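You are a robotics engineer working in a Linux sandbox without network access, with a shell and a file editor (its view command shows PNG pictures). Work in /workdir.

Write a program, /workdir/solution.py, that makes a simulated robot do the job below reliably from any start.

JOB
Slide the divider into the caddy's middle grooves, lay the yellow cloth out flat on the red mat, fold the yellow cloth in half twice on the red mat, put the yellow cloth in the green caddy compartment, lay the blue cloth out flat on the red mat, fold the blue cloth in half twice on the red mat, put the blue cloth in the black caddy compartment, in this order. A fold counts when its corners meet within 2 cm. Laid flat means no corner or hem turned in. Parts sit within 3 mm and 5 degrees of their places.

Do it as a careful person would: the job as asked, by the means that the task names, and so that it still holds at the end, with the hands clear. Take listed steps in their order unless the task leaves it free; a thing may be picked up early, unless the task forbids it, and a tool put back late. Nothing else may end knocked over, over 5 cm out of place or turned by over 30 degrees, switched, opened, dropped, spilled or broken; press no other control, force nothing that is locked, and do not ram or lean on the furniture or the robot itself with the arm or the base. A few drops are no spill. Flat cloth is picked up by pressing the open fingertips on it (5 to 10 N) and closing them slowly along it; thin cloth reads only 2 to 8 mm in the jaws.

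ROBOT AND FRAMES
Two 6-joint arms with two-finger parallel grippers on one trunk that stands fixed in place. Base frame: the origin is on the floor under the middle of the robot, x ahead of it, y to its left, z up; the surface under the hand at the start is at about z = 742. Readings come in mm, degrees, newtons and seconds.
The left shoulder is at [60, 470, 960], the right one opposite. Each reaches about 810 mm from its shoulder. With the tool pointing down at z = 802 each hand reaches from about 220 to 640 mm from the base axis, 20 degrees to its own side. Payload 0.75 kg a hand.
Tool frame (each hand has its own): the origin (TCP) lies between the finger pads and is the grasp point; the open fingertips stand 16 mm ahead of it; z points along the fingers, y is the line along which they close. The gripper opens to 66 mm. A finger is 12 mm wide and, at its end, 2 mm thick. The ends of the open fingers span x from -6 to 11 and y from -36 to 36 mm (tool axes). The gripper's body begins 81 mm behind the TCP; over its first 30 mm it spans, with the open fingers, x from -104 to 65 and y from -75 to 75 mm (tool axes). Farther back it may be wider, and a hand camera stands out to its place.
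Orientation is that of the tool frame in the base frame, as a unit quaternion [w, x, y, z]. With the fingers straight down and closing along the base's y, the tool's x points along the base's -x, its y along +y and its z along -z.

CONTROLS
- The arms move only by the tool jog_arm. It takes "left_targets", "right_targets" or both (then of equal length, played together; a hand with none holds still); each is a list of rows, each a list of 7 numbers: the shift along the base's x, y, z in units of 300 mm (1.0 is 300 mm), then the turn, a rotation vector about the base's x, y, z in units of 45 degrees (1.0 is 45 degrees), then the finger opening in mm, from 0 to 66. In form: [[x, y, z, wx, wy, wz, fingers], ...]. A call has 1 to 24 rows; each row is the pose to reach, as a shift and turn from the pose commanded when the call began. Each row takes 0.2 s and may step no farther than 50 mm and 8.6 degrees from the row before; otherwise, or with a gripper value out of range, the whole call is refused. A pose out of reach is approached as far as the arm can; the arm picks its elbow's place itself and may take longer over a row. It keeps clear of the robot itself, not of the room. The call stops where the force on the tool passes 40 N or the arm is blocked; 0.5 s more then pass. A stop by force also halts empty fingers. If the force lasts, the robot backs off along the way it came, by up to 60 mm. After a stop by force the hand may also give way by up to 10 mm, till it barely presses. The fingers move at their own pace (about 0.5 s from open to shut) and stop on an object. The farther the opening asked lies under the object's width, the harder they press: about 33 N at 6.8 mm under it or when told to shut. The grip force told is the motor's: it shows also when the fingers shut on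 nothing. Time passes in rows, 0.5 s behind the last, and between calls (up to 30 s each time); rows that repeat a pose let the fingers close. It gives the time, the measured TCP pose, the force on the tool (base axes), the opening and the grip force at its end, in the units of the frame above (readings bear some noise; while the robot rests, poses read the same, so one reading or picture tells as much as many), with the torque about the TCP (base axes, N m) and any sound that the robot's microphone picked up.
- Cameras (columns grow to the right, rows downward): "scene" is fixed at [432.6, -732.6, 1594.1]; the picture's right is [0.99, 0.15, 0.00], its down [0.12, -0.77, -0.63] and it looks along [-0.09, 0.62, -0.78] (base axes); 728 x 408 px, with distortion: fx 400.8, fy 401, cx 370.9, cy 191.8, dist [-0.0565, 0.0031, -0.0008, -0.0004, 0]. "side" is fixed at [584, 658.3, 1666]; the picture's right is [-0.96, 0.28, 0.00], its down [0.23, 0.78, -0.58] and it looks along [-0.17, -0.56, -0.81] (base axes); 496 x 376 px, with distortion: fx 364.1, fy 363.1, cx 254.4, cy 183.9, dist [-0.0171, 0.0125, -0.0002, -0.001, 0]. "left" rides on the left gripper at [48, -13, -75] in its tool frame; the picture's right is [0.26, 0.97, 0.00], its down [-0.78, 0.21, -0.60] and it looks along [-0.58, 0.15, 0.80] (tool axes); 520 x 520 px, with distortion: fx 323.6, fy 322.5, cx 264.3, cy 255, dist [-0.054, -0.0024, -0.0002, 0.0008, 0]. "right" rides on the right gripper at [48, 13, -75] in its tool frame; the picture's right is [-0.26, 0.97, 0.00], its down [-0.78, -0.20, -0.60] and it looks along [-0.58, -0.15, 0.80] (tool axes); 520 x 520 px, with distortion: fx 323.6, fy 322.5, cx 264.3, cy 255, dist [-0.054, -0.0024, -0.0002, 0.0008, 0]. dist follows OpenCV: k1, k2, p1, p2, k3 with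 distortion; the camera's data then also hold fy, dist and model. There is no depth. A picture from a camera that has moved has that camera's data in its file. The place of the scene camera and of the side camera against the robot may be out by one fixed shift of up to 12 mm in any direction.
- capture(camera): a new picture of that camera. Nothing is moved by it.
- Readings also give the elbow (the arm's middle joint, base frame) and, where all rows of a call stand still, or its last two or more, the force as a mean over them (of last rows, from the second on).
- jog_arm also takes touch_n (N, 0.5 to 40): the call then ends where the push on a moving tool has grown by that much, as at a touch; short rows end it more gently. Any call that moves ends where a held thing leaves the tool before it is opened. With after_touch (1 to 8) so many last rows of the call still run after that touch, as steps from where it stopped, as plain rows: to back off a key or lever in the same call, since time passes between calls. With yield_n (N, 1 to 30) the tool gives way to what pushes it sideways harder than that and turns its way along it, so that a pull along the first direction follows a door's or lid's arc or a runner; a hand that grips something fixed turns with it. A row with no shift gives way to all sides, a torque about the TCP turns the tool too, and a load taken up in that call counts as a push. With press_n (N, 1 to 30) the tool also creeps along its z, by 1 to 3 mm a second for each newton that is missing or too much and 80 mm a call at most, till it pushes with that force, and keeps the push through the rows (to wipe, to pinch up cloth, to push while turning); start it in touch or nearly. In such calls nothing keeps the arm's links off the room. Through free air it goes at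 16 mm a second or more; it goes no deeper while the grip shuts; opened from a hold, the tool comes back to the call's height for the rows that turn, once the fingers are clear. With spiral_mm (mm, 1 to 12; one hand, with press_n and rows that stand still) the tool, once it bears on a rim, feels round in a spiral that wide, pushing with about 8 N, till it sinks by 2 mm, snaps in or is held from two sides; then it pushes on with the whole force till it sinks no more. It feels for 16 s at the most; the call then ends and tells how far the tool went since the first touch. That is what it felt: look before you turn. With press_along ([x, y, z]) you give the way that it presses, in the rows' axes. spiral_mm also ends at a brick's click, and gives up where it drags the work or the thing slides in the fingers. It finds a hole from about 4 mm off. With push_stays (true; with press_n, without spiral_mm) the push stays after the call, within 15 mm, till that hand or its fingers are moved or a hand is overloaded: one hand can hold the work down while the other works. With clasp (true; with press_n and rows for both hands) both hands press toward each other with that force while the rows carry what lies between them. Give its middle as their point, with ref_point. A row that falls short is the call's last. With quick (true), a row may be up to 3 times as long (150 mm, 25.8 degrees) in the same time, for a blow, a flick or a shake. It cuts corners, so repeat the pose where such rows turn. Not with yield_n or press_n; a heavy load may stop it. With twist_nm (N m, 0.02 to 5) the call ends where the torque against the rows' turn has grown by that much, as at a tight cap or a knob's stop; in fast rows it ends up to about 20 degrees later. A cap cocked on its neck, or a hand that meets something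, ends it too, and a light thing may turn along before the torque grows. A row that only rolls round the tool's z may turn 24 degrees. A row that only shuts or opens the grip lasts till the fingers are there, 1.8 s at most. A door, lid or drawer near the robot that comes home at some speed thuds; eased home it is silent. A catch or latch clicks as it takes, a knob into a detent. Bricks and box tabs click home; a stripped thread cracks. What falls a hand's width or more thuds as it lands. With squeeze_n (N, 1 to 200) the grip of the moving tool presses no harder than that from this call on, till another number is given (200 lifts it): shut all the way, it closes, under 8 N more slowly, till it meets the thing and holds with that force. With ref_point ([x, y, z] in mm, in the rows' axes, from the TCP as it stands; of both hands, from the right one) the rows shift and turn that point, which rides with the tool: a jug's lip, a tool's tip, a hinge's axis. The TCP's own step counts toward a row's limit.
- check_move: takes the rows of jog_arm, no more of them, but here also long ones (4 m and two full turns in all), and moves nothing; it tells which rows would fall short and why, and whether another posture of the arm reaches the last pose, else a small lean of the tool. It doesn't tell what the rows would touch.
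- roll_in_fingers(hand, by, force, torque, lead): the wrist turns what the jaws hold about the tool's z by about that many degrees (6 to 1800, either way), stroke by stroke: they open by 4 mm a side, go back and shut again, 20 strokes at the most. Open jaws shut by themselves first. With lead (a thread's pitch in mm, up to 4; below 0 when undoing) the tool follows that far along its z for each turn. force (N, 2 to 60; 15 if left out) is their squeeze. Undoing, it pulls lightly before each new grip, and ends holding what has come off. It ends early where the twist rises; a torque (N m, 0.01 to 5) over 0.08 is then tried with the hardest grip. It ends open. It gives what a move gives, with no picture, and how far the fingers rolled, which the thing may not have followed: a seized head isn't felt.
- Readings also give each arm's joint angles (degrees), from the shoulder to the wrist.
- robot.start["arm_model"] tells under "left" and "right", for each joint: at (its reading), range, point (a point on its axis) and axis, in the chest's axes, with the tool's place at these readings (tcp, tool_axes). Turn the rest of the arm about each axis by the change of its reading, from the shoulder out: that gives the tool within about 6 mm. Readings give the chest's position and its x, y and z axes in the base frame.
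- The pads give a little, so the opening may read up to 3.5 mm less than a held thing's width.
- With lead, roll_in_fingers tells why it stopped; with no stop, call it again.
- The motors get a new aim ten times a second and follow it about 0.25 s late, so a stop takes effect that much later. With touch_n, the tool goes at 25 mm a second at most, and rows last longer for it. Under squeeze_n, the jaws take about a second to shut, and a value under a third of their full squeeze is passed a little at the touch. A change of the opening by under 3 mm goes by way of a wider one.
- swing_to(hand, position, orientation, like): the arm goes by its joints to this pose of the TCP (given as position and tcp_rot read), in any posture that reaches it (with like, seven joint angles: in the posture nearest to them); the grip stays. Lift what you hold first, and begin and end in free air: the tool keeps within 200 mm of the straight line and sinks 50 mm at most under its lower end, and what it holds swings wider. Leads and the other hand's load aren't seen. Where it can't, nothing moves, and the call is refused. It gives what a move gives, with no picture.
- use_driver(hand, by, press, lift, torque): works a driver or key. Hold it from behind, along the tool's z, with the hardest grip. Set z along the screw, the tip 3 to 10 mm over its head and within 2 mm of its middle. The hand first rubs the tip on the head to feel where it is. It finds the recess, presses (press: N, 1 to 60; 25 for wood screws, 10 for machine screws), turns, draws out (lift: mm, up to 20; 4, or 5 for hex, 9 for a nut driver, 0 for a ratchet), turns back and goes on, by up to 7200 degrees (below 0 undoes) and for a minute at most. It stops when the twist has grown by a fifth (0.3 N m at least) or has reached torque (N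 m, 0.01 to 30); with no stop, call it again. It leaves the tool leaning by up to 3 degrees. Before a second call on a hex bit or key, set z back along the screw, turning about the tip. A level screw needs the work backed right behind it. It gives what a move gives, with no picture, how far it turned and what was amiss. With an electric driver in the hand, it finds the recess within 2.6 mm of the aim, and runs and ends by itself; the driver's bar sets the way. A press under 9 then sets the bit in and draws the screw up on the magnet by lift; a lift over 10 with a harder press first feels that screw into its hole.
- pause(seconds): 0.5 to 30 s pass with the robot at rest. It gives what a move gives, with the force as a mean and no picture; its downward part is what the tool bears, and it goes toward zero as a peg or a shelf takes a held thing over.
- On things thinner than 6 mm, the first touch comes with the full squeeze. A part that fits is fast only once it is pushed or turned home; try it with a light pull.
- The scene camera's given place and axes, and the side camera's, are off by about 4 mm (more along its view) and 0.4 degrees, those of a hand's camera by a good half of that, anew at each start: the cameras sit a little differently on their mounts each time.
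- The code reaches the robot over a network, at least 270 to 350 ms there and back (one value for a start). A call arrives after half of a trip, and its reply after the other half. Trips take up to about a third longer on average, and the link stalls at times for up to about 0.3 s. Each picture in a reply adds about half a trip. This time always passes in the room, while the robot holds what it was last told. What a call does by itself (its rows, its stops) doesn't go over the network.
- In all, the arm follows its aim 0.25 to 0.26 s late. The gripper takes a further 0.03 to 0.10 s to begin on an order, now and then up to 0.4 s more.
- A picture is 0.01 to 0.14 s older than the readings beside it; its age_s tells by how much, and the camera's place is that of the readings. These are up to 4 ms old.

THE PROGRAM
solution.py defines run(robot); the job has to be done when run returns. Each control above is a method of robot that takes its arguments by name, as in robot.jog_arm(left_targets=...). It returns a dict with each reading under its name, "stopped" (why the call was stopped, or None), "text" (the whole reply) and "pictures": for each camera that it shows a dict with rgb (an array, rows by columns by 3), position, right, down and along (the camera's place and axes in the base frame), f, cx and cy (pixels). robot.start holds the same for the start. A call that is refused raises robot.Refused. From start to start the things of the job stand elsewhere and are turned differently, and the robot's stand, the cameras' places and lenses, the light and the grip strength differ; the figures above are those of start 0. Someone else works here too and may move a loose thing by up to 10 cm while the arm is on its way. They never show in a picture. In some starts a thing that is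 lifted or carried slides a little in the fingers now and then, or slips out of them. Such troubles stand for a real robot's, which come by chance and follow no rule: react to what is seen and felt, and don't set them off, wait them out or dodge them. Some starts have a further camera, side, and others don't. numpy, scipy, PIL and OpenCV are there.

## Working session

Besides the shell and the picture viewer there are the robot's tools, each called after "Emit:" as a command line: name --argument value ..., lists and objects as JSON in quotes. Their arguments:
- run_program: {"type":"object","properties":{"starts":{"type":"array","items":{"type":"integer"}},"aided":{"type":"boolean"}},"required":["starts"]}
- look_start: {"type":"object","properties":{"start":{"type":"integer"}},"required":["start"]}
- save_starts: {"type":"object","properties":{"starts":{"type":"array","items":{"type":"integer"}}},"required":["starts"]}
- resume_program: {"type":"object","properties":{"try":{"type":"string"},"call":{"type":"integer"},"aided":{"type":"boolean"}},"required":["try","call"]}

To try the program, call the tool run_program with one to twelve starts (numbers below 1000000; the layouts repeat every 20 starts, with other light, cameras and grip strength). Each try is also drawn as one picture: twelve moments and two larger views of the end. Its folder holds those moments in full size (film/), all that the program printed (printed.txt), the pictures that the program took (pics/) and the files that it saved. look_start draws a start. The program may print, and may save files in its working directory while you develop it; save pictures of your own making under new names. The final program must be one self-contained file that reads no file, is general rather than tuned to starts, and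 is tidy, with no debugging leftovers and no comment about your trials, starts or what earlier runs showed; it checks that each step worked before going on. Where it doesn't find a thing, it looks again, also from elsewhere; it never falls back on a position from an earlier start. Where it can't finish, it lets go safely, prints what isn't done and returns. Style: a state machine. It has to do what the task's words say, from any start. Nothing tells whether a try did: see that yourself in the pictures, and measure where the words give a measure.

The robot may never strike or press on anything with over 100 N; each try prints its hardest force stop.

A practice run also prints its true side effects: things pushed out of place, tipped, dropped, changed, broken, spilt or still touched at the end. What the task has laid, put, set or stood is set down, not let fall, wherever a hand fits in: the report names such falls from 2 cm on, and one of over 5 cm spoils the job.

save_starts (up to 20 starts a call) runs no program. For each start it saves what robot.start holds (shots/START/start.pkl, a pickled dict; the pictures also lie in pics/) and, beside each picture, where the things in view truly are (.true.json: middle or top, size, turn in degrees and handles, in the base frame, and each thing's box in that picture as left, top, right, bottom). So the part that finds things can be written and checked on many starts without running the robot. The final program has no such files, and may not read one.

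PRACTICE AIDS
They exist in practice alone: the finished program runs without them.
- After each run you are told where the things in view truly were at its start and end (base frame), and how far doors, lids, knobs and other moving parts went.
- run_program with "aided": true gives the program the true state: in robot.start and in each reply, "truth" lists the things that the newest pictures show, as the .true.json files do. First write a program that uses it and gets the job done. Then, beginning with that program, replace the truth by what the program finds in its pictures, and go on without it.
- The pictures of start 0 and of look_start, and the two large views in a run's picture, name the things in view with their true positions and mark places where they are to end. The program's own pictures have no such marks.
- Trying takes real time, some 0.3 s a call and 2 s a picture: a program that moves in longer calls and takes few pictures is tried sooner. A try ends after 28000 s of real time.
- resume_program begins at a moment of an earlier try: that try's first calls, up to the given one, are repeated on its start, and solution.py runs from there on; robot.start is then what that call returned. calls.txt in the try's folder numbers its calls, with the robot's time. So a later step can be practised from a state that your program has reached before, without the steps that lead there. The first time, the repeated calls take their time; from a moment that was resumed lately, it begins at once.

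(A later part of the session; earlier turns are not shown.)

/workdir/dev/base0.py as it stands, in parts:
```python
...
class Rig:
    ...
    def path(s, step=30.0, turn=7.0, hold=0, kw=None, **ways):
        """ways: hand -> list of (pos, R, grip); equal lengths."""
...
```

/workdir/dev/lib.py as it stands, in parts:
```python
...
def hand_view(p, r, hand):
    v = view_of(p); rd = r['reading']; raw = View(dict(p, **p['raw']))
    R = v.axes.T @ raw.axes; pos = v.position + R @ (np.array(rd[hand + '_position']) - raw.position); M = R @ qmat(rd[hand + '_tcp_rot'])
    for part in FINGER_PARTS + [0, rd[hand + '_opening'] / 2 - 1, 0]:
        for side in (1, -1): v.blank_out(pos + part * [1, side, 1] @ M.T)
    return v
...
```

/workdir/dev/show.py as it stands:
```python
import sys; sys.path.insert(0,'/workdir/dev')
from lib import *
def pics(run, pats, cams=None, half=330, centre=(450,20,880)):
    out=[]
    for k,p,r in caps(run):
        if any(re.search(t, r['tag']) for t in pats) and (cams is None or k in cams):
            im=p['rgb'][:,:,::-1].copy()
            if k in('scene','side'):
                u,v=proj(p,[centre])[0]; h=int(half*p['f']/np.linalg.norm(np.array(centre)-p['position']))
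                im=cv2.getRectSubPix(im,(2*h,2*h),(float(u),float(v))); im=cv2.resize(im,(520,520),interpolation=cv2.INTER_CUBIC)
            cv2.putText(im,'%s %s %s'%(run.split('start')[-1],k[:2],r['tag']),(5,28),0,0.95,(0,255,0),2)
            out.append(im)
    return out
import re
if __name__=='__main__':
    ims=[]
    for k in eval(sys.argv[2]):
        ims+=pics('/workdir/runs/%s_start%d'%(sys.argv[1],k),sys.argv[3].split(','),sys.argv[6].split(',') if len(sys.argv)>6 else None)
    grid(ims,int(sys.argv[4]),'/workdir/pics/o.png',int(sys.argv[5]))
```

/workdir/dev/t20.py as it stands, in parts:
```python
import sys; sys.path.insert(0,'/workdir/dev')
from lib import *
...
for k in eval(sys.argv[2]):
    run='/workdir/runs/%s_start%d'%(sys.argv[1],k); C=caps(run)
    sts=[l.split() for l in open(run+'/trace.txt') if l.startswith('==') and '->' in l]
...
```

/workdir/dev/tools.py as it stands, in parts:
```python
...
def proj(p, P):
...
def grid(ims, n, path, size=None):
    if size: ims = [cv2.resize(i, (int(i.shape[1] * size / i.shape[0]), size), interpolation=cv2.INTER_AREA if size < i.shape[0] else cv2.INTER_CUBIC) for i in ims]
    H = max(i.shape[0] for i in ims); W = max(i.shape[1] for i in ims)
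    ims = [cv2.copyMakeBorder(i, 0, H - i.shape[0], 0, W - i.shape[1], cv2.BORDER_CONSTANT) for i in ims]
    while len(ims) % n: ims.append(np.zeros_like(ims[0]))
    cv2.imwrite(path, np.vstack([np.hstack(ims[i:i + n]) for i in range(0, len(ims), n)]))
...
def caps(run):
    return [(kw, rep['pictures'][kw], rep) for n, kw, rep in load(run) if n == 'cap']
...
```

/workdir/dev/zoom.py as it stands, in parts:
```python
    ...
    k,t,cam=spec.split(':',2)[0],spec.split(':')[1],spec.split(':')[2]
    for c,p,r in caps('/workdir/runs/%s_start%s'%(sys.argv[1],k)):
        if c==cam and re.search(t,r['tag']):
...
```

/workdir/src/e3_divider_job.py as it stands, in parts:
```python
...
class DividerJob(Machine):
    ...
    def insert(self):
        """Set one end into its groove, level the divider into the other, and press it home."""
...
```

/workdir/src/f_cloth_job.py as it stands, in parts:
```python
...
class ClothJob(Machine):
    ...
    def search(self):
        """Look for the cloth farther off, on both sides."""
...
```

View /workdir/pics/o.png

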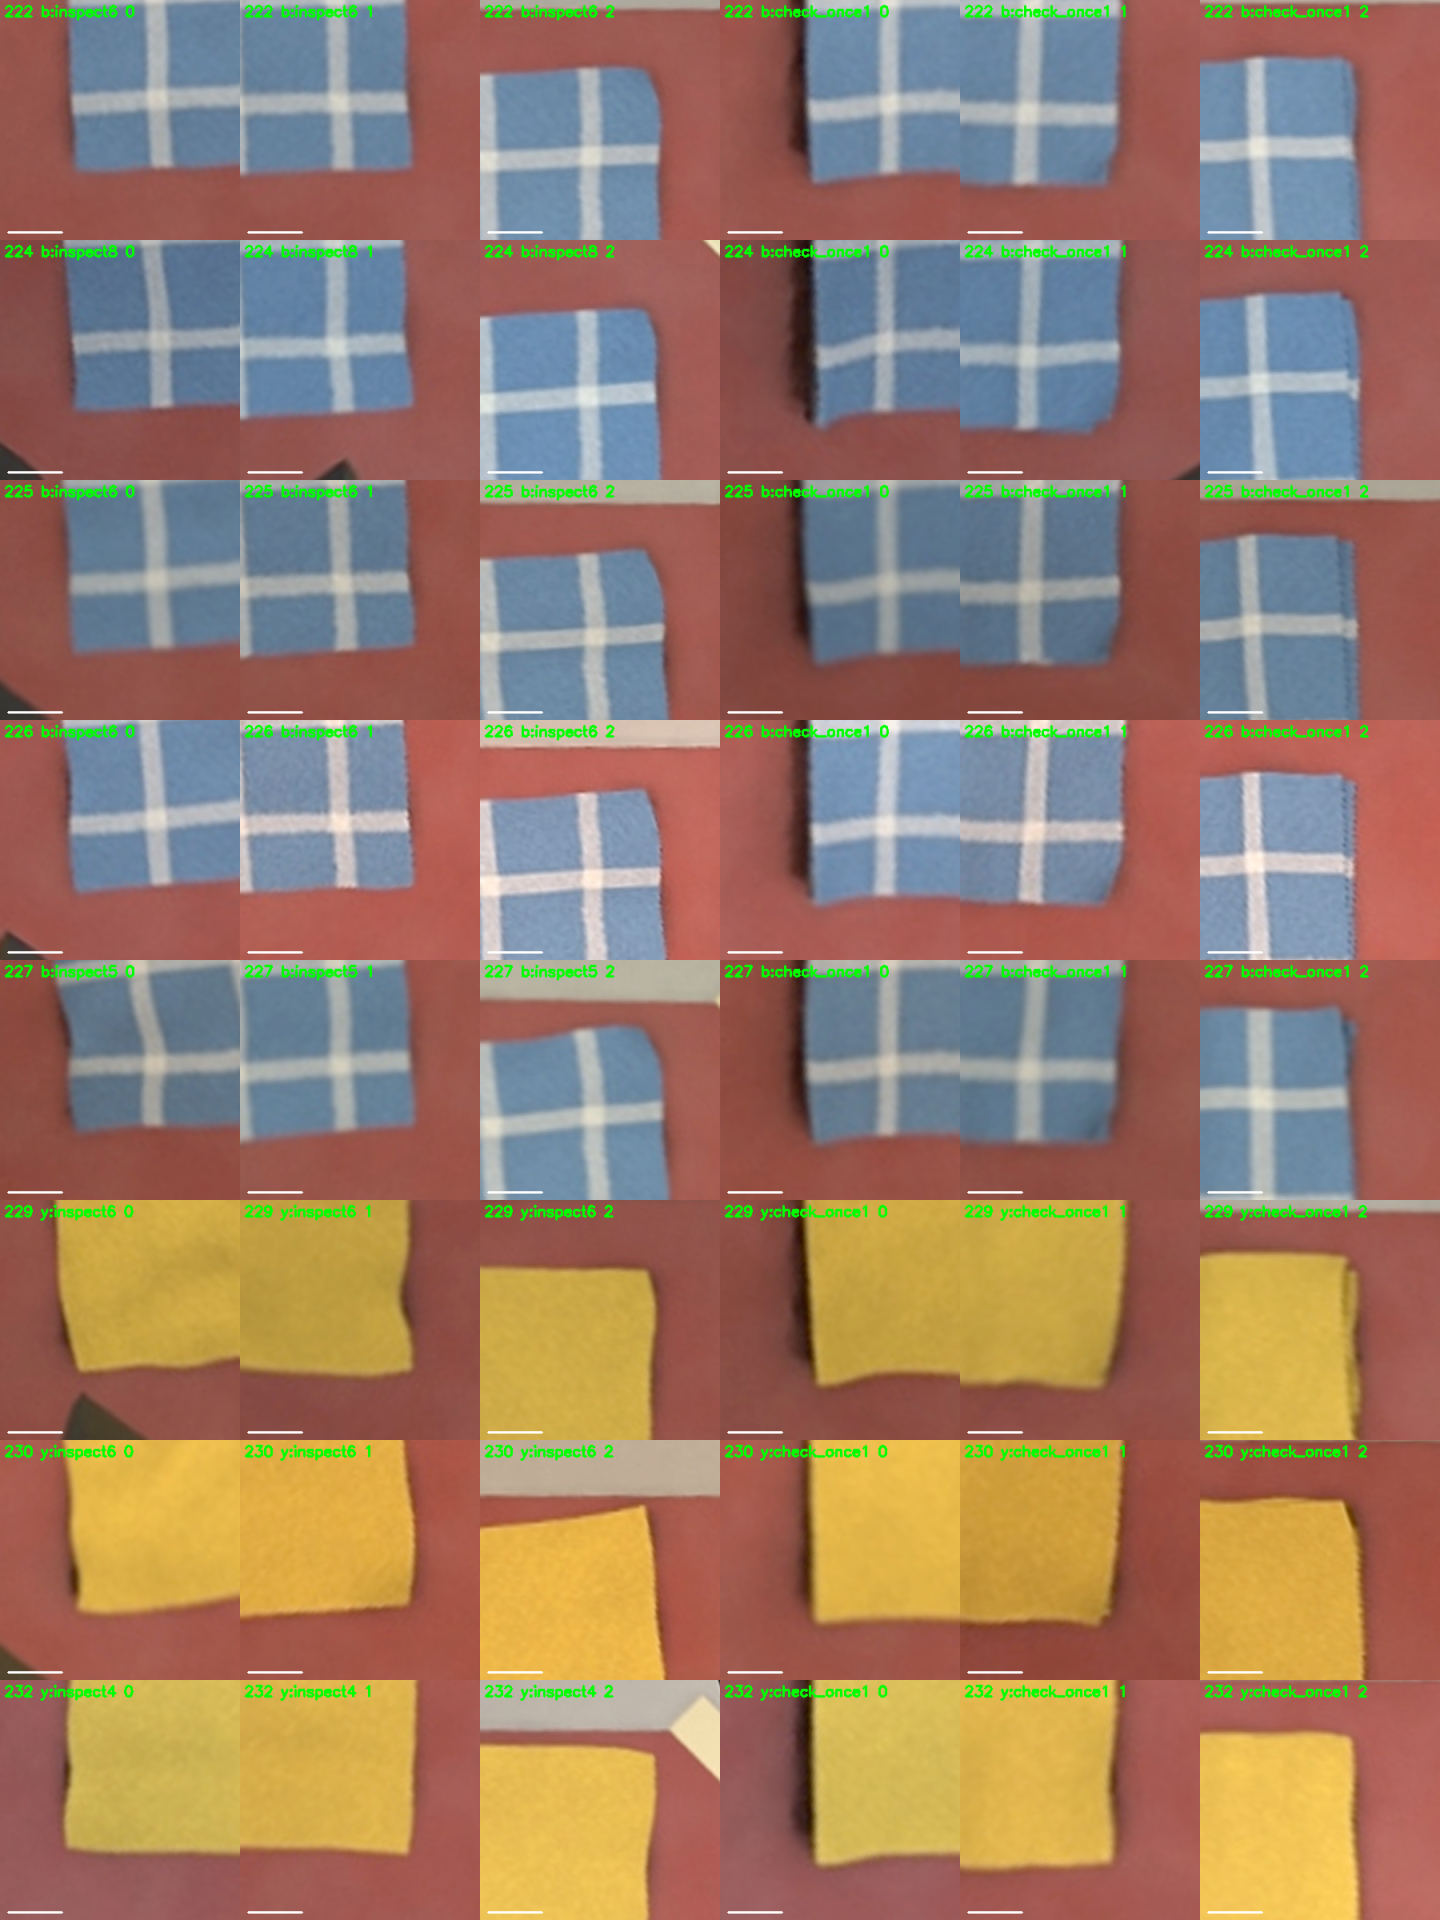

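```bash
cd /workdir/dev; cat > t21.py <<'EOF'
import sys; sys.path.insert(0,'/workdir/dev')
from lib import *
import re
# zoomed raw close-ups: RUN starts tagRegex ncols size [half px]
ims=[]; H=int(sys.argv[6]) if len(sys.argv)>6 else 70
for k in eval(sys.argv[2]):
    run='/workdir/runs/%s_start%d'%(sys.argv[1],k) if isinstance(k,int) else '/workdir/runs/%s_start%s'%tuple(k.split('/'))
    for c,p,r in caps(run):
        m=re.search(r'closeup \w+ (\S+) (\S+) (\S+)',r['tag'])
        if m and re.search(sys.argv[3],r['tag']):
            P=np.array(m.groups(),float); u,v=proj(p,[P])[0]; d=np.linalg.norm(P-p['position']); h=int(H*165/d)
            im=cv2.resize(cv2.getRectSubPix(p['rgb'][:,:,::-1].copy(),(2*h,2*h),(float(u),float(v+0.3*h))),(420,420),interpolation=cv2.INTER_CUBIC); im=(255*(im/255.)**0.7).astype(np.uint8)
            cv2.line(im,(10,410),(10+int(20*p['f']/d*210/h),410),(255,255,255),2); cv2.putText(im,'%s %s'%(k,r['tag'].split()[0]),(5,20),0,0.7,(0,255,0),2); ims.append(im)
grid(ims,int(sys.argv[4]),'/workdir/pics/o.png',int(sys.argv[5]))
EOF
rm -f ../pics/o.png; python t21.py 030 "[222,226,232,'029/210','029/219','029/220']" "stowed|check_twice1 " 5 340; grep -h -E "fold_once1.*lay" ../runs/030_start{222,226,229,232}/trace.txt | sed -E 's/F\[[^]]*\]//g; s/ +/ /g; s/^#[0-9]+ .:fold_once1//' | cut -c1-260
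```

```text
 fold_once.lay t=305.2 n24 | l tip[562.5 -86.4 887.7] aim[564.9 -88.9 905.4] yaw-178 lean[ 36. -41.] o1.6 g32 | r tip[ 292.6 -107.2 895.1] aim[ 292.3 -105.9 904.5] yaw3 lean[-0. -1.] o1.8 g27
 fold_once.lay t=306.8 n4 | l tip[ 564.1 -109.5 898.2] aim[ 566.7 -106.9 902.1] yaw-183 lean[ 40. -48.] o1.6 g32 | r tip[ 292.7 -106.5 896.2] aim[ 290.1 -105.1 900.9] yaw-2 lean[-0. -1.] o1.8 g27
 fold_once.lay t=310.5 n14 | l tip[569.4 76.2 760.6] aim[570.5 79.7 753.1] yaw-182 lean[ 6. -25.] o1.8 g32 | r tip[293.7 73.1 756.3] aim[289. 80. 753.2] yaw-2 lean[1. 2.] o1.8 g26
 fold_once.lay t=302.8 n24 | l tip[561.7 -79.6 888.9] aim[561.4 -80.6 908.3] yaw-176 lean[ 34. -40.] o1.8 g31 | r tip[ 298.3 -106.5 896.4] aim[ 294. -106.2 905.9] yaw6 lean[-0. -2.] o2.0 g32
 fold_once.lay t=304.6 n5 | l tip[ 562.4 -111.4 906.4] aim[ 563.1 -108.1 903.4] yaw-183 lean[ 41. -51.] o1.9 g31 | r tip[ 291.3 -106.6 898.3] aim[ 290.1 -104.9 900.5] yaw-0 lean[-0. -0.] o2.0 g31
 fold_once.lay t=308.3 n14 | l tip[564.2 77.7 756.8] aim[569.4 79.5 752.9] yaw-180 lean[ 6. -25.] o1.8 g31 | r tip[289. 74.9 753.1] aim[289.2 80.1 752.7] yaw-0 lean[ 0. -0.] o2.0 g30
 fold_once.lay t=383.1 n24 | l tip[ 565.3 -104.9 887.4] aim[ 564.2 -106.6 905.8] yaw-181 lean[ 37. -43.] o1.8 g28 | r tip[ 294.2 -105.8 890.6] aim[ 290.2 -105.3 900.7] yaw0 lean[-0. -2.] o1.4 g25
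 fold_once.lay t=384.3 n2 | l tip[ 563.5 -107.7 883.6] aim[ 564.2 -106.6 905.8] yaw-182 lean[ 38. -43.] o1.8 g28 | r tip[ 290.5 -106.4 894.8] aim[ 290.2 -105.3 900.7] yaw-0 lean[-0. -1.] o1.4 g25
 fold_once.lay t=388.1 n13 | l tip[567.2 76.6 782.1] aim[570.2 80.1 752.9] yaw-179 lean[ 7. -26.] o1.5 g28 | r tip[289.5 75.1 756.2] aim[288.9 80.1 753.3] yaw1 lean[3. 7.] o1.4 g25
 fold_once.lay t=300.4 n24 | l tip[ 573.9 -101. 887.5] aim[574.6 -98.1 896.6] yaw-178 lean[ 37. -42.] o2.2 g27 | r tip[ 296.6 -106.8 895.5] aim[ 291.1 -106.2 902.7] yaw1 lean[ 0. -1.] o2.2 g15
 fold_once.lay t=301.8 n3 | l tip[ 569.8 -108.4 877.3] aim[ 575.2 -106.1 894.8] yaw-180 lean[ 39. -44.] o2.2 g27 | r tip[ 292.1 -106.7 895.4] aim[ 289.2 -105.1 900.9] yaw-0 lean[ 0. -1.] o2.2 g16
 fold_once.lay t=305.3 n13 | l tip[570.1 77.1 766.4] aim[572. 79.6 752.6] yaw-180 lean[ 4. -23.] o2.2 g28 | r tip[290.6 72. 754.7] aim[288.5 80.2 752.7] yaw-1 lean[2. 4.] o2.2 g15
```

View /workdir/pics/o.png

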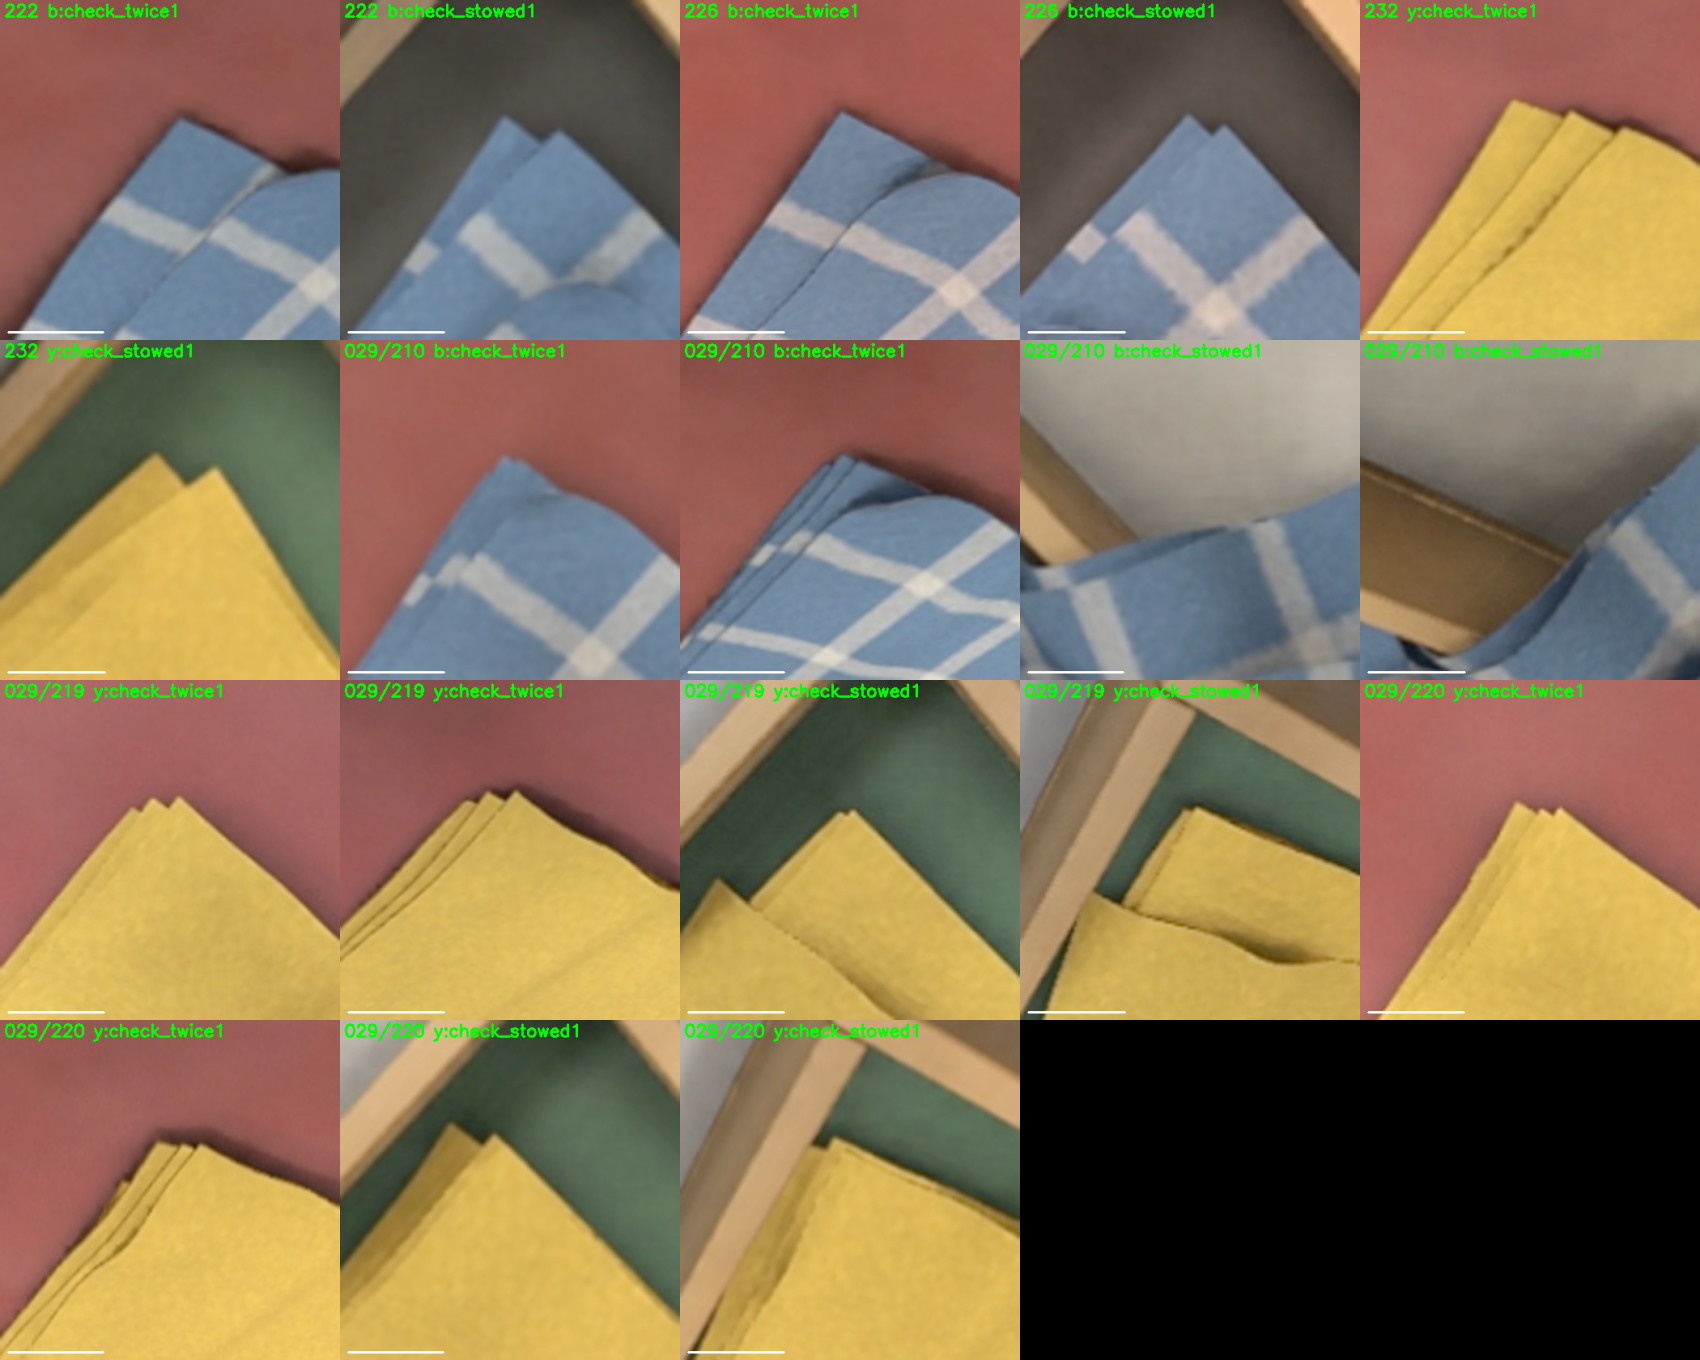

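```bash
cd /workdir/dev; rm -f ../pics/o.png; python t21.py 030 "[222,226,232]" "stowed" 3 520 230; cp ../pics/o.png ../pics/o1.png; python show.py 030 "[222,226,232,228]" "take_hem1 ,fold_twice1 .*shut,take_packet1 .*shut" 4 400; sed -n 1,83p ../src/a_geometry.py | grep -n -E "FINGERTIP|MAT_Z|OPEN"
```

```text
15:MAT_Z = 742.0
17:FINGERTIP = np.array([2.0, 0.0, 16.0])
18:OPEN = 66.0
```

View /workdir/pics/o1.png

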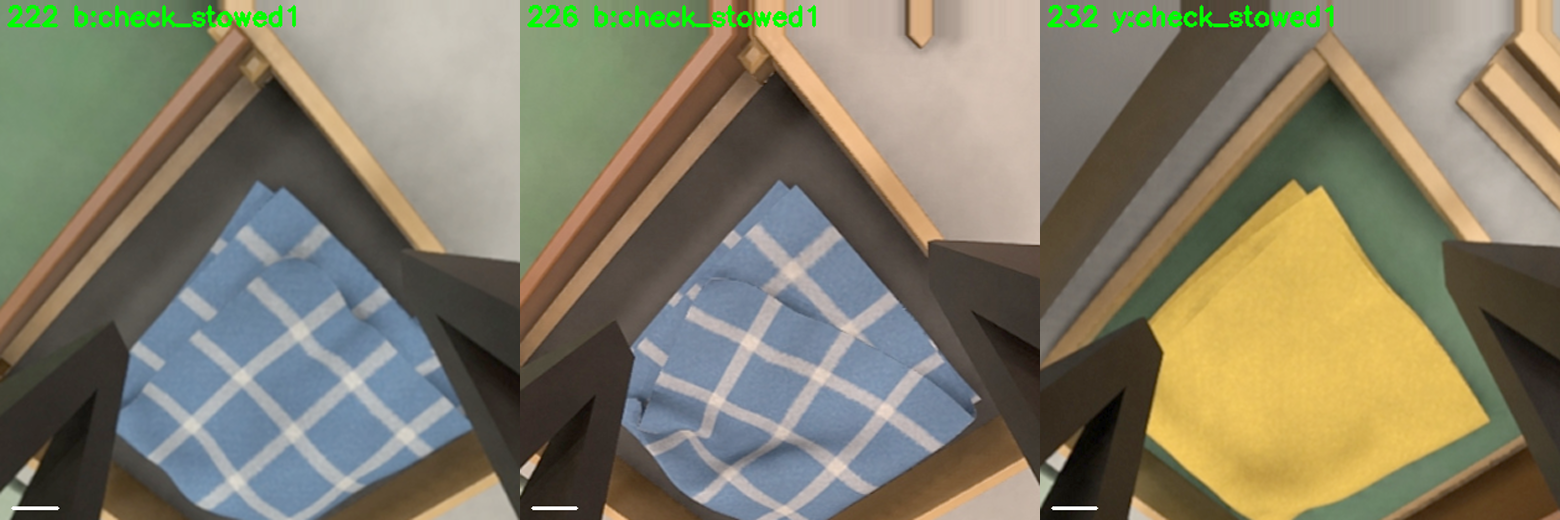

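View /workdir/pics/o.png

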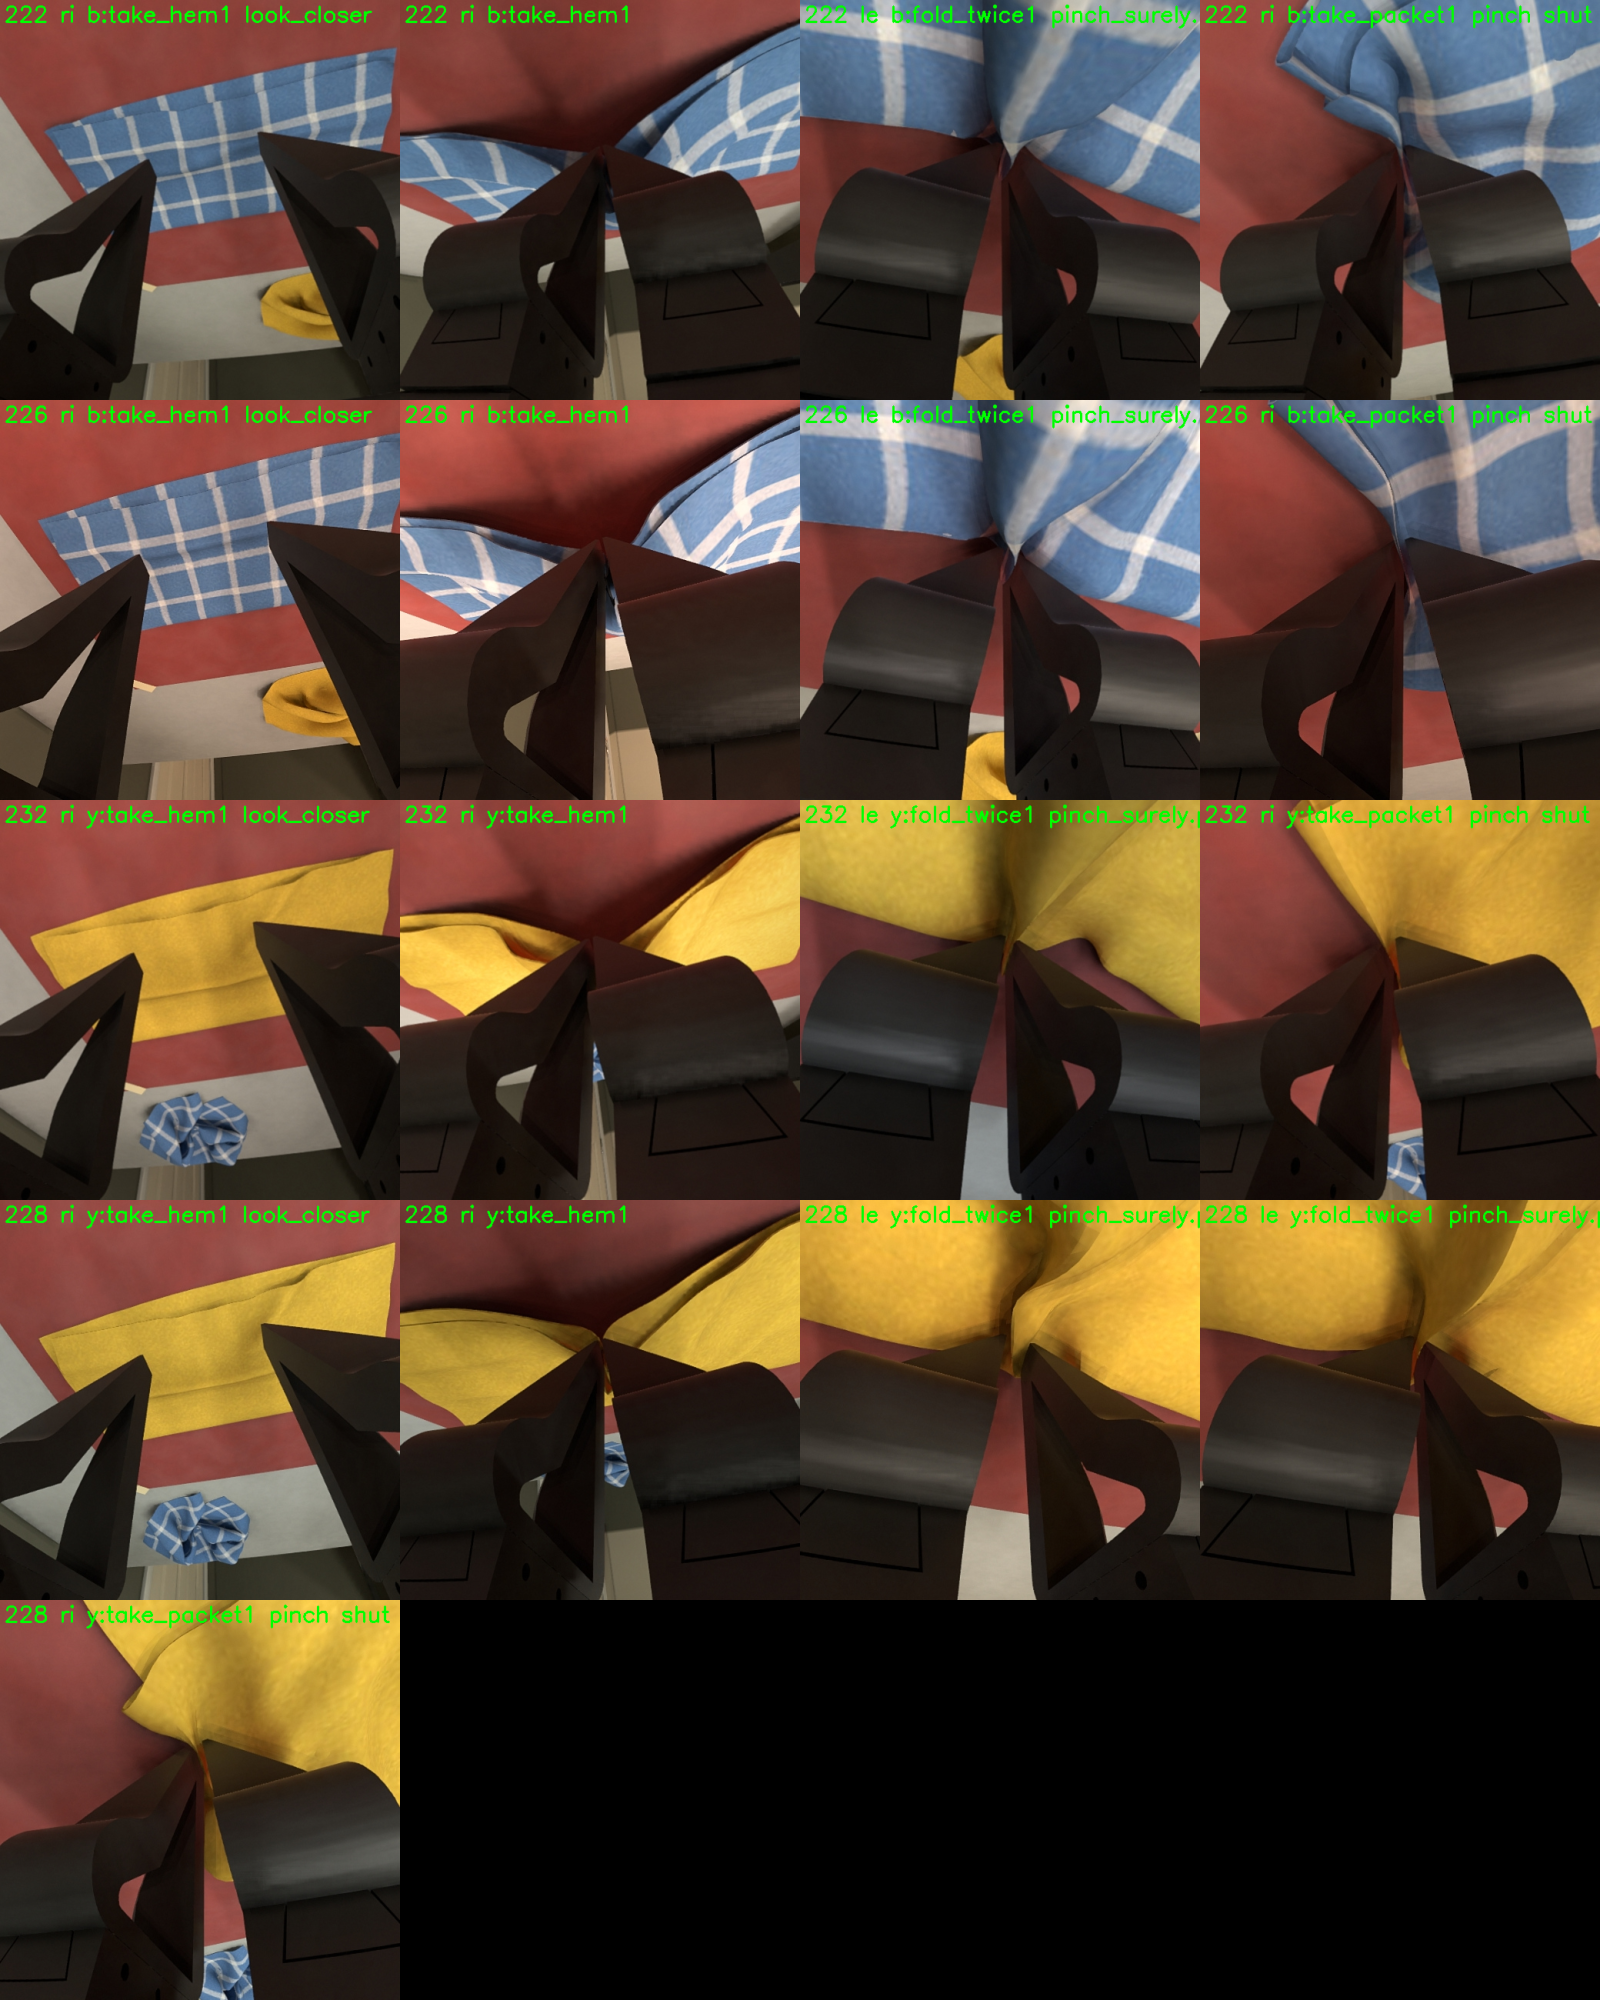

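```bash
cd /workdir; ls runs/029_start219; ls dev/*.py | tr '\n' ' '; cat dev/e23.py; diff <(sed -n '/def bare_hem/,/def check_twice/p' dev/src_v9/f_cloth_job.py) <(sed -n '/def bare_hem/,/def check_twice/p' src/f_cloth_job.py); for r in 029_start{210,219,220,215} 030_start{222,225,226,227,229,232}; do echo "--- $r"; grep -E "bare_hem. sweep|take_hem. " runs/$r/trace.txt | sed -E 's/F\[[^]]*\]//g; s/ +/ /g; s/^#[0-9]+ .://; s/aim.*//' | awk '{printf "%s ", $0} END {print ""}' | sed -E 's/t=[0-9.]+ n[0-9]+ \| r //g; s/(bare_hem|take_hem)[0-9] //g; s/pinch_surely.//g; s/(sweep|pinch).touch_down/td/g' | cut -c1-700; done
```

```text
calls.txt
cp_start.pkl
film
film.png
log.pkl
pics
printed.txt
solution.py
trace.txt
dev/an1.py dev/an2.py dev/an3.py dev/an4.py dev/an5.py dev/an6.py dev/an7.py dev/base0.py dev/charts.py dev/charts2.py dev/cloth1.py dev/cloth2.py dev/common.py dev/corner_zoom.py dev/dv1.py dev/dv2.py dev/dv3.py dev/dv4.py dev/dv5.py dev/e1.py dev/e10.py dev/e11.py dev/e12.py dev/e13.py dev/e14.py dev/e15.py dev/e16.py dev/e17.py dev/e18.py dev/e19.py dev/e2.py dev/e20.py dev/e21.py dev/e22.py dev/e23.py dev/e24.py dev/e3.py dev/e4.py dev/e5.py dev/e6.py dev/e7.py dev/e8.py dev/e9.py dev/ears.py dev/fake.py dev/fake_states.py dev/flat.py dev/flow.py dev/fm.py dev/fold1.py dev/fr1.py dev/hook.py dev/lib.py dev/nb.py dev/pin1.py dev/pin2.py dev/show.py dev/t1.py dev/t10.py dev/t11.py dev/t12.py dev/t13.py dev/t14.py dev/t15.py dev/t16.py dev/t17.py dev/t18.py dev/t19.py dev/t2.py dev/t20.py dev/t21.py dev/t3.py dev/t4.py dev/t5.py dev/t6.py dev/t7.py dev/t8.py dev/t9.py dev/tails.py dev/tools.py dev/watch.py dev/zoom.py def closeups(job, spot, z, views, tag):
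    rig = job.rig
    for yaw, tilt, dist in views:
        if not rig.move({'right': rig.arms['right'].aiming(at(spot, z), yaw, tilt, dist)}):
            snap(rig, ['right'], 'closeup %s %.0f %.0f %.0f' % (tag, spot[0], spot[1], z))
_once = ClothJob.check_once
def check_once(self):
    out = _once(self)
    if out == 'bare_hem' and self.bared == 0:
        tips = Folded(self.chart).tips
        for k in (2, 1): closeups(self, tips[k], 745, [(90, 15, 170)], 'once')
    return out
ClothJob.check_once = check_once
_check = ClothJob.check_twice
def check_twice(self):
    out = _check(self)
    if self.chart.area > 3000: closeups(self, Folded(self.chart).tips[1], 747, [(45, 8, 175), (45, 48, 160)], 'twice')
    return out
ClothJob.check_twice = check_twice
_stowed = ClothJob.check_stowed
def check_stowed(self):
    out = _stowed(self)
    if self.chart.area > 3000:
        tips = Folded(self.chart).tips; self.tipsnote = tips
        closeups(self, tips[0], 752, [(-30, 5, 200), (-45, 30, 190)], 'stowed')
    return 'done' if out == 'fetch' else out
ClothJob.check_stowed = check_stowed
_fold = ClothJob.fold_once
COUNT = [0]
def fold_once(self):
    k = K + 5 * COUNT[0]; COUNT[0] += 1
    V.update(bare=22, open=48, shift=[0, 4, 8][k % 3], crease=[5, 8][k % 2], span=[10, 20][(k // 3 + k // 6) % 2]); self.note = (V['shift'], V['crease'], V['span'])
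    return _fold(self)
ClothJob.fold_once = fold_once
_pinch = pinch
def pinch(rig, poses, shifts=None, press=7):
    out = _pinch(rig, poses, shifts, press)
    say('PINCH', STATE[0], out, [(h, rig.opening(h), rig.squeeze(h), (rig.pose(h).tip - poses[h].tip).round(1).tolist()) for h in poses])
    if re.search('fold|stow|hem', STATE[0]): snap(rig, list(poses), 'shut')
    return out
_move = Rig.move
def wrapped(rig, ways, step=44.0, rest=0, **k):
    out = _move(rig, ways, step, rest, **k)
    if rest and re.search('twice|stow', STATE[0]): snap(rig, list(rig.fixed), 'hang')
    return out
Rig.move = wrapped
def experiment(robot):
    global CLOCK, K; CLOCK = 410; K = start_number(robot) % 12
    Job.STEPS = {k: Job.STEPS[k] for k in ('set_divider', 'stow_blue' if K >= 6 else 'stow_yellow')}
    _run(robot)
ClothJob.LIMITS['peel'] = 0
_tend = ClothJob.tend_corner
def tend_corner(self):
    out = _tend(self); hand, corner, inward, _ = out; self.tending = out
    corner_shot(self, 'before'); return out
def corner_shot(self, tag):
    hand, corner, inward, _ = self.tending; rig = self.rig
    if not rig.move({hand: rig.arms[hand].aiming(at(corner + 10 * inward, MAT_Z), rig.arms[hand].radial(corner), 35, 160)}):
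        snap(rig, [hand], 'closeup %s %.0f %.0f 744' % (tag, *(corner + 10 * inward)))
ClothJob.tend_corner = tend_corner
6c6
<         sweep(self.rig, {"right": pose and pose.but(grip=V['open'])}, {"right": (18 if self.bared else V['bare']) * inward})
---
>         sweep(self.rig, {"right": pose and pose.but(grip=PINCH)}, {"right": (18 if self.bared else 22) * inward})
16c16
<             return line_pinch(rig, "right", hem + V['inset'] * inward + V['shift'] * left_of(inward), inward)
---
>             return line_pinch(rig, "right", hem - 1.5 * inward + V['shift'] * left_of(inward), inward)
26c26
<             now = rig.pose("right")
---
>             now = self.hem_pinch = rig.pose("right")
28c28
<                 rig.move({"right": now.but(lean=29 * inward).with_tip_at(at(now.tip[:2] + V['push'] * inward, MAT_Z + 36))}, step=15)
---
>                 rig.move({"right": now.but(lean=29 * inward).with_tip_at(at(now.tip[:2] + 8 * inward, MAT_Z + 36))}, step=15)
35,36c35,40
<             rig.move({"right": now}, step=15)
<             unpinch(rig, {"right": np.zeros(2)}, PINCH)
---
>         return self.put_hem_back()
> 
>     def put_hem_back(self):
>         if self.rig.arms["right"].grip == 0:
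>             self.rig.move({"right": self.hem_pinch}, step=15)
>             unpinch(self.rig, {"right": np.zeros(2)}, PINCH)
47c51
<             spot = self.crease + ((edge - self.crease) @ inward + V['crease']) * inward
---
>             spot = self.crease + ((edge - self.crease) @ inward + 6) * inward
53,54c57,58
<                                                for away, height in ((120, 140), (44, 100))]}):
<             return self.start_again()
---
>                                                for away, height in ((120, 140), (34, 100))]}):
>             return self.put_hem_back()
56,57c60,63
<         if not (self.chart.area > 3000 and self.pinch_surely(aim() or poses, 3 * inward)
<                 and lay(rig, self.PACKET + [74, 0], 90, self.held_gap() + V['span'], 124, -V['travel'], 10, 1)):
---
>         if not self.pinch_surely(self.chart.area > 300 and aim() or poses, 3 * inward):
>             return self.put_hem_back()
>         self.two_layers = rig.opening("right")
>         if not lay(rig, self.PACKET + [74, 0], 90, np.clip(self.held_gap() + 20, 148, 160), 124, -220, 10, 1):
--- 029_start210
td tip[441.8 -36.6 784. ]  td tip[435.2 -34. 767.8]  td tip[424.8 -35.2 744.8]  sweep tip[420.6 -11.3 743.4]  sweep.lift_off tip[416.3 -15.7 788.3]  look_closer tip[427.3 -52.3 860.9]  pinch.td tip[442.4 -57.7 781. ]  pinch.td tip[433.9 -54. 766.6]  pinch.td tip[424.5 -54.9 743.1]  pinch.pinch t=352.2 n14 stopped in row 11 (right hand): the held thing left the tool; the commanded pose | r tip[422.9 -51.6 743.1]  pinch.pinch tip[424.5 -50.2 742.7]  PINCH b:True [('right', 1.5, 20.6, [0.1, 4.8, -0.3])] tip[420. -43.9 755.9]  tip[423.7 -40.5 777.9]  == b:-> fold_twice t=358 real=924 [np.float64(4.0), np.float64(0.0), np.int64(480), 1.5] 
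--- 029_start219
td tip[450.2 -32.2 785.9]  td tip[435.9 -31.3 761.3]  td tip[431.5 -34.5 743.3]  sweep tip[427.1 -9.8 743. ]  sweep.lift_off tip[424.1 -12.3 793.4]  look_closer tip[428.3 -48.8 858.6]  pinch.td tip[450.2 -57.8 781.4]  pinch.td tip[438.3 -55.6 761.6]  pinch.td tip[429.2 -55.1 742.9]  pinch.pinch tip[430.9 -53.4 742.6]  PINCH y:True [('right', 2.0, 20.4, [1.1, 1.1, -0.4])] tip[421.2 -49.2 755. ]  tip[426.8 -44.8 775.4]  == y:-> fold_twice t=356 real=1012 [np.float64(2.0), np.float64(0.0), np.int64(480), 2.0] 
--- 029_start220
td tip[446. -28.2 791.4]  td tip[435.8 -29.6 762.1]  td tip[428.8 -31.1 743.5]  sweep tip[423.8 -8.5 743.1]  sweep.lift_off tip[419.6 -13.4 788. ]  look_closer tip[429.8 -45.2 862.9]  pinch.td tip[444.2 -54.6 776.3]  pinch.td tip[437.8 -48.2 768.2]  pinch.td tip[428.1 -47.8 745.5]  pinch.pinch tip[429.4 -45.4 742.6]  PINCH y:True [('right', 1.3, 32.1, [1.3, 4.5, -0.4])] tip[419.8 -39.4 755.3]  tip[426.4 -37.4 775.1]  == y:-> fold_twice t=389 real=999 [np.float64(4.0), np.float64(0.0), np.int64(480), 1.3] 
--- 029_start215
td tip[449. -26.6 795.5]  td tip[433.8 -29.1 759. ]  td tip[431.2 -28.2 744.1]  sweep t=390.7 n9 REACH | r tip[427.4 -8.9 743.5]  sweep.lift_off tip[415.7 1.5 792.8]  look_closer tip[432.3 -52.3 846.8]  pinch.td tip[447.8 -49.6 795.5]  pinch.td tip[437.7 -48.3 758.7]  pinch.td tip[431.3 -51.4 742.8]  pinch.pinch tip[437.9 -50.5 742.4]  PINCH b:False [('right', 0.0, 3.9, [8.7, -1.6, -0.6])] unpinch tip[425.7 -47.1 742.6]  unpinch.lift_off tip[420.1 -53.8 769. ]  pinch.td tip[453.8 -43.1 798.6]  pinch.td tip[433.9 -48.7 751.6]  pinch.td tip[431.8 -48.3 743.3]  pinch.pinch tip[434.7 -41.3 742.6]  pinch.pinch tip[434.2 -41.5 743.1]  PINCH b:True [('right', 1.6, 23.5, [4.9, 5.5, 0.1])] tip[424.8 
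--- 030_start222
td tip[450.3 -40.4 793.5]  td tip[442.3 -36.4 760. ]  td tip[434.9 -37.1 744.2]  sweep tip[429.4 -12.8 743.8]  sweep.lift_off tip[426.9 -14.7 793.2]  look_closer tip[432.1 -52.1 858.4]  pinch.td tip[451. -65.7 776.4]  pinch.td tip[441.8 -55.3 767.4]  pinch.td tip[435.8 -55.1 746.9]  pinch.pinch tip[435.3 -52.4 743.2]  PINCH b:True [('right', 1.7, 32.4, [2.3, 5.2, 0.2])] tip[428.7 -47.7 755.7]  tip[433.1 -42.8 776.1]  == b:-> fold_twice t=344 real=863 [np.float64(2.0), np.float64(0.0), np.int64(480), 1.5] 
--- 030_start225
td tip[448.6 -40.3 795.6]  td tip[436.8 -40.2 755.3]  td tip[433.8 -34.8 743.2]  sweep tip[426.5 -7.9 743.4]  sweep.lift_off tip[424.6 -9.1 793.7]  look_closer tip[431.1 -55.4 853.4]  pinch.td tip[452. -60.5 788.2]  pinch.td tip[439. -59. 761.8]  pinch.td tip[429.2 -59.7 743.6]  pinch.pinch t=365.0 n14 stopped in row 8 (right hand): the held thing left the tool; the commanded pose | r tip[430.2 -58.3 742.7]  pinch.pinch tip[432.8 -55.5 742.6]  PINCH b:True [('right', 1.8, 24.6, [2.3, 2.9, -0.4])] tip[426.4 -50.2 755. ]  tip[430.2 -46. 777. ]  == b:-> fold_twice t=371 real=933 [np.float64(1.0), np.float64(0.0), np.int64(480), 1.8] 
--- 030_start226
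td tip[439.6 -39. 790.3]  td tip[429.8 -36. 762.7]  td tip[421.5 -33.3 744.6]  sweep tip[418. -9.9 742.1]  sweep.lift_off tip[413.7 -14. 788. ]  look_closer tip[423.9 -50.1 863.1]  pinch.td tip[436.9 -53.7 782.6]  pinch.td tip[430.9 -55.7 761.2]  pinch.td tip[420.5 -54.2 744.1]  pinch.pinch t=337.8 n14 stopped in row 9 (right hand): the held thing left the tool; the commanded pose | r tip[421.5 -53.5 741.8]  pinch.pinch tip[421.9 -52.5 741.6]  PINCH b:True [('right', 1.5, 31.2, [1.0, 2.2, -1.4])] tip[417.9 -44. 758. ]  tip[421.7 -41.6 777.7]  == b:-> fold_twice t=343 real=844 [np.float64(3.2), np.float64(0.0), np.int64(480), 1.5] 
--- 030_start227
td tip[443.7 -42.2 789.2]  td tip[435.4 -35.9 764.4]  td tip[430.7 -33.8 745.5]  sweep tip[426.8 -10.2 743.8]  sweep.lift_off tip[421.1 -14.5 790.7]  look_closer tip[433. -52.5 863.1]  pinch.td tip[444.7 -57.6 782.3]  pinch.td tip[435.8 -56.9 760.8]  pinch.td tip[427.3 -57. 743.1]  pinch.pinch tip[430.1 -55.6 743.1]  PINCH b:True [('right', 1.8, 22.3, [2.5, 1.3, 0.1])] tip[418.2 -48.9 757.3]  tip[424.3 -50. 773.3]  == b:-> fold_twice t=342 real=860 [np.float64(2.2), np.float64(0.0), np.int64(480), 1.7] 
--- 030_start229
td tip[447.8 -24.6 791.5]  td tip[435.4 -24.4 760.4]  td tip[430.1 -22.7 744.9]  sweep t=406.2 n9 REACH | r tip[426.5 0.8 743.5]  sweep.lift_off tip[417.4 5.1 791.3]  look_closer tip[428.4 -43.3 860.9]  pinch.td tip[441.7 -49.4 779.1]  pinch.td tip[438.5 -46.2 764. ]  pinch.td tip[427.1 -46.8 742.4]  pinch.pinch tip[429.4 -44.9 742.4]  pinch.pinch tip[428.9 -44.7 743.2]  PINCH y:True [('right', 1.4, 32.8, [2.1, 2.1, 0.2])] tip[420.6 -39.2 754.8]  tip[428. -36.2 778.5]  == y:-> fold_twice t=430 real=1164 [np.float64(1.9), np.float64(0.0), np.int64(480), 1.4] 
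--- 030_start232
td tip[440.7 -38.5 787.2]  td tip[435.4 -33.4 760. ]  td tip[431.5 -29.1 749.6]  sweep tip[428.2 -6. 744.2]  sweep.lift_off tip[425.1 -5.9 793.5]  look_closer tip[427.7 -52.6 852.3]  pinch.td tip[446. -53.3 789.4]  pinch.td tip[438.1 -57.6 762.6]  pinch.td tip[428.9 -54.9 744.5]  pinch.pinch tip[432.8 -53.2 743.9]  PINCH y:True [('right', 1.8, 27.1, [4.3, 1.8, 0.9])] tip[422.3 -47.3 753.7]  tip[432.3 -44.7 778.7]  == y:-> fold_twice t=341 real=925 [np.float64(0.9), np.float64(0.0), np.int64(480), 1.8] 
```

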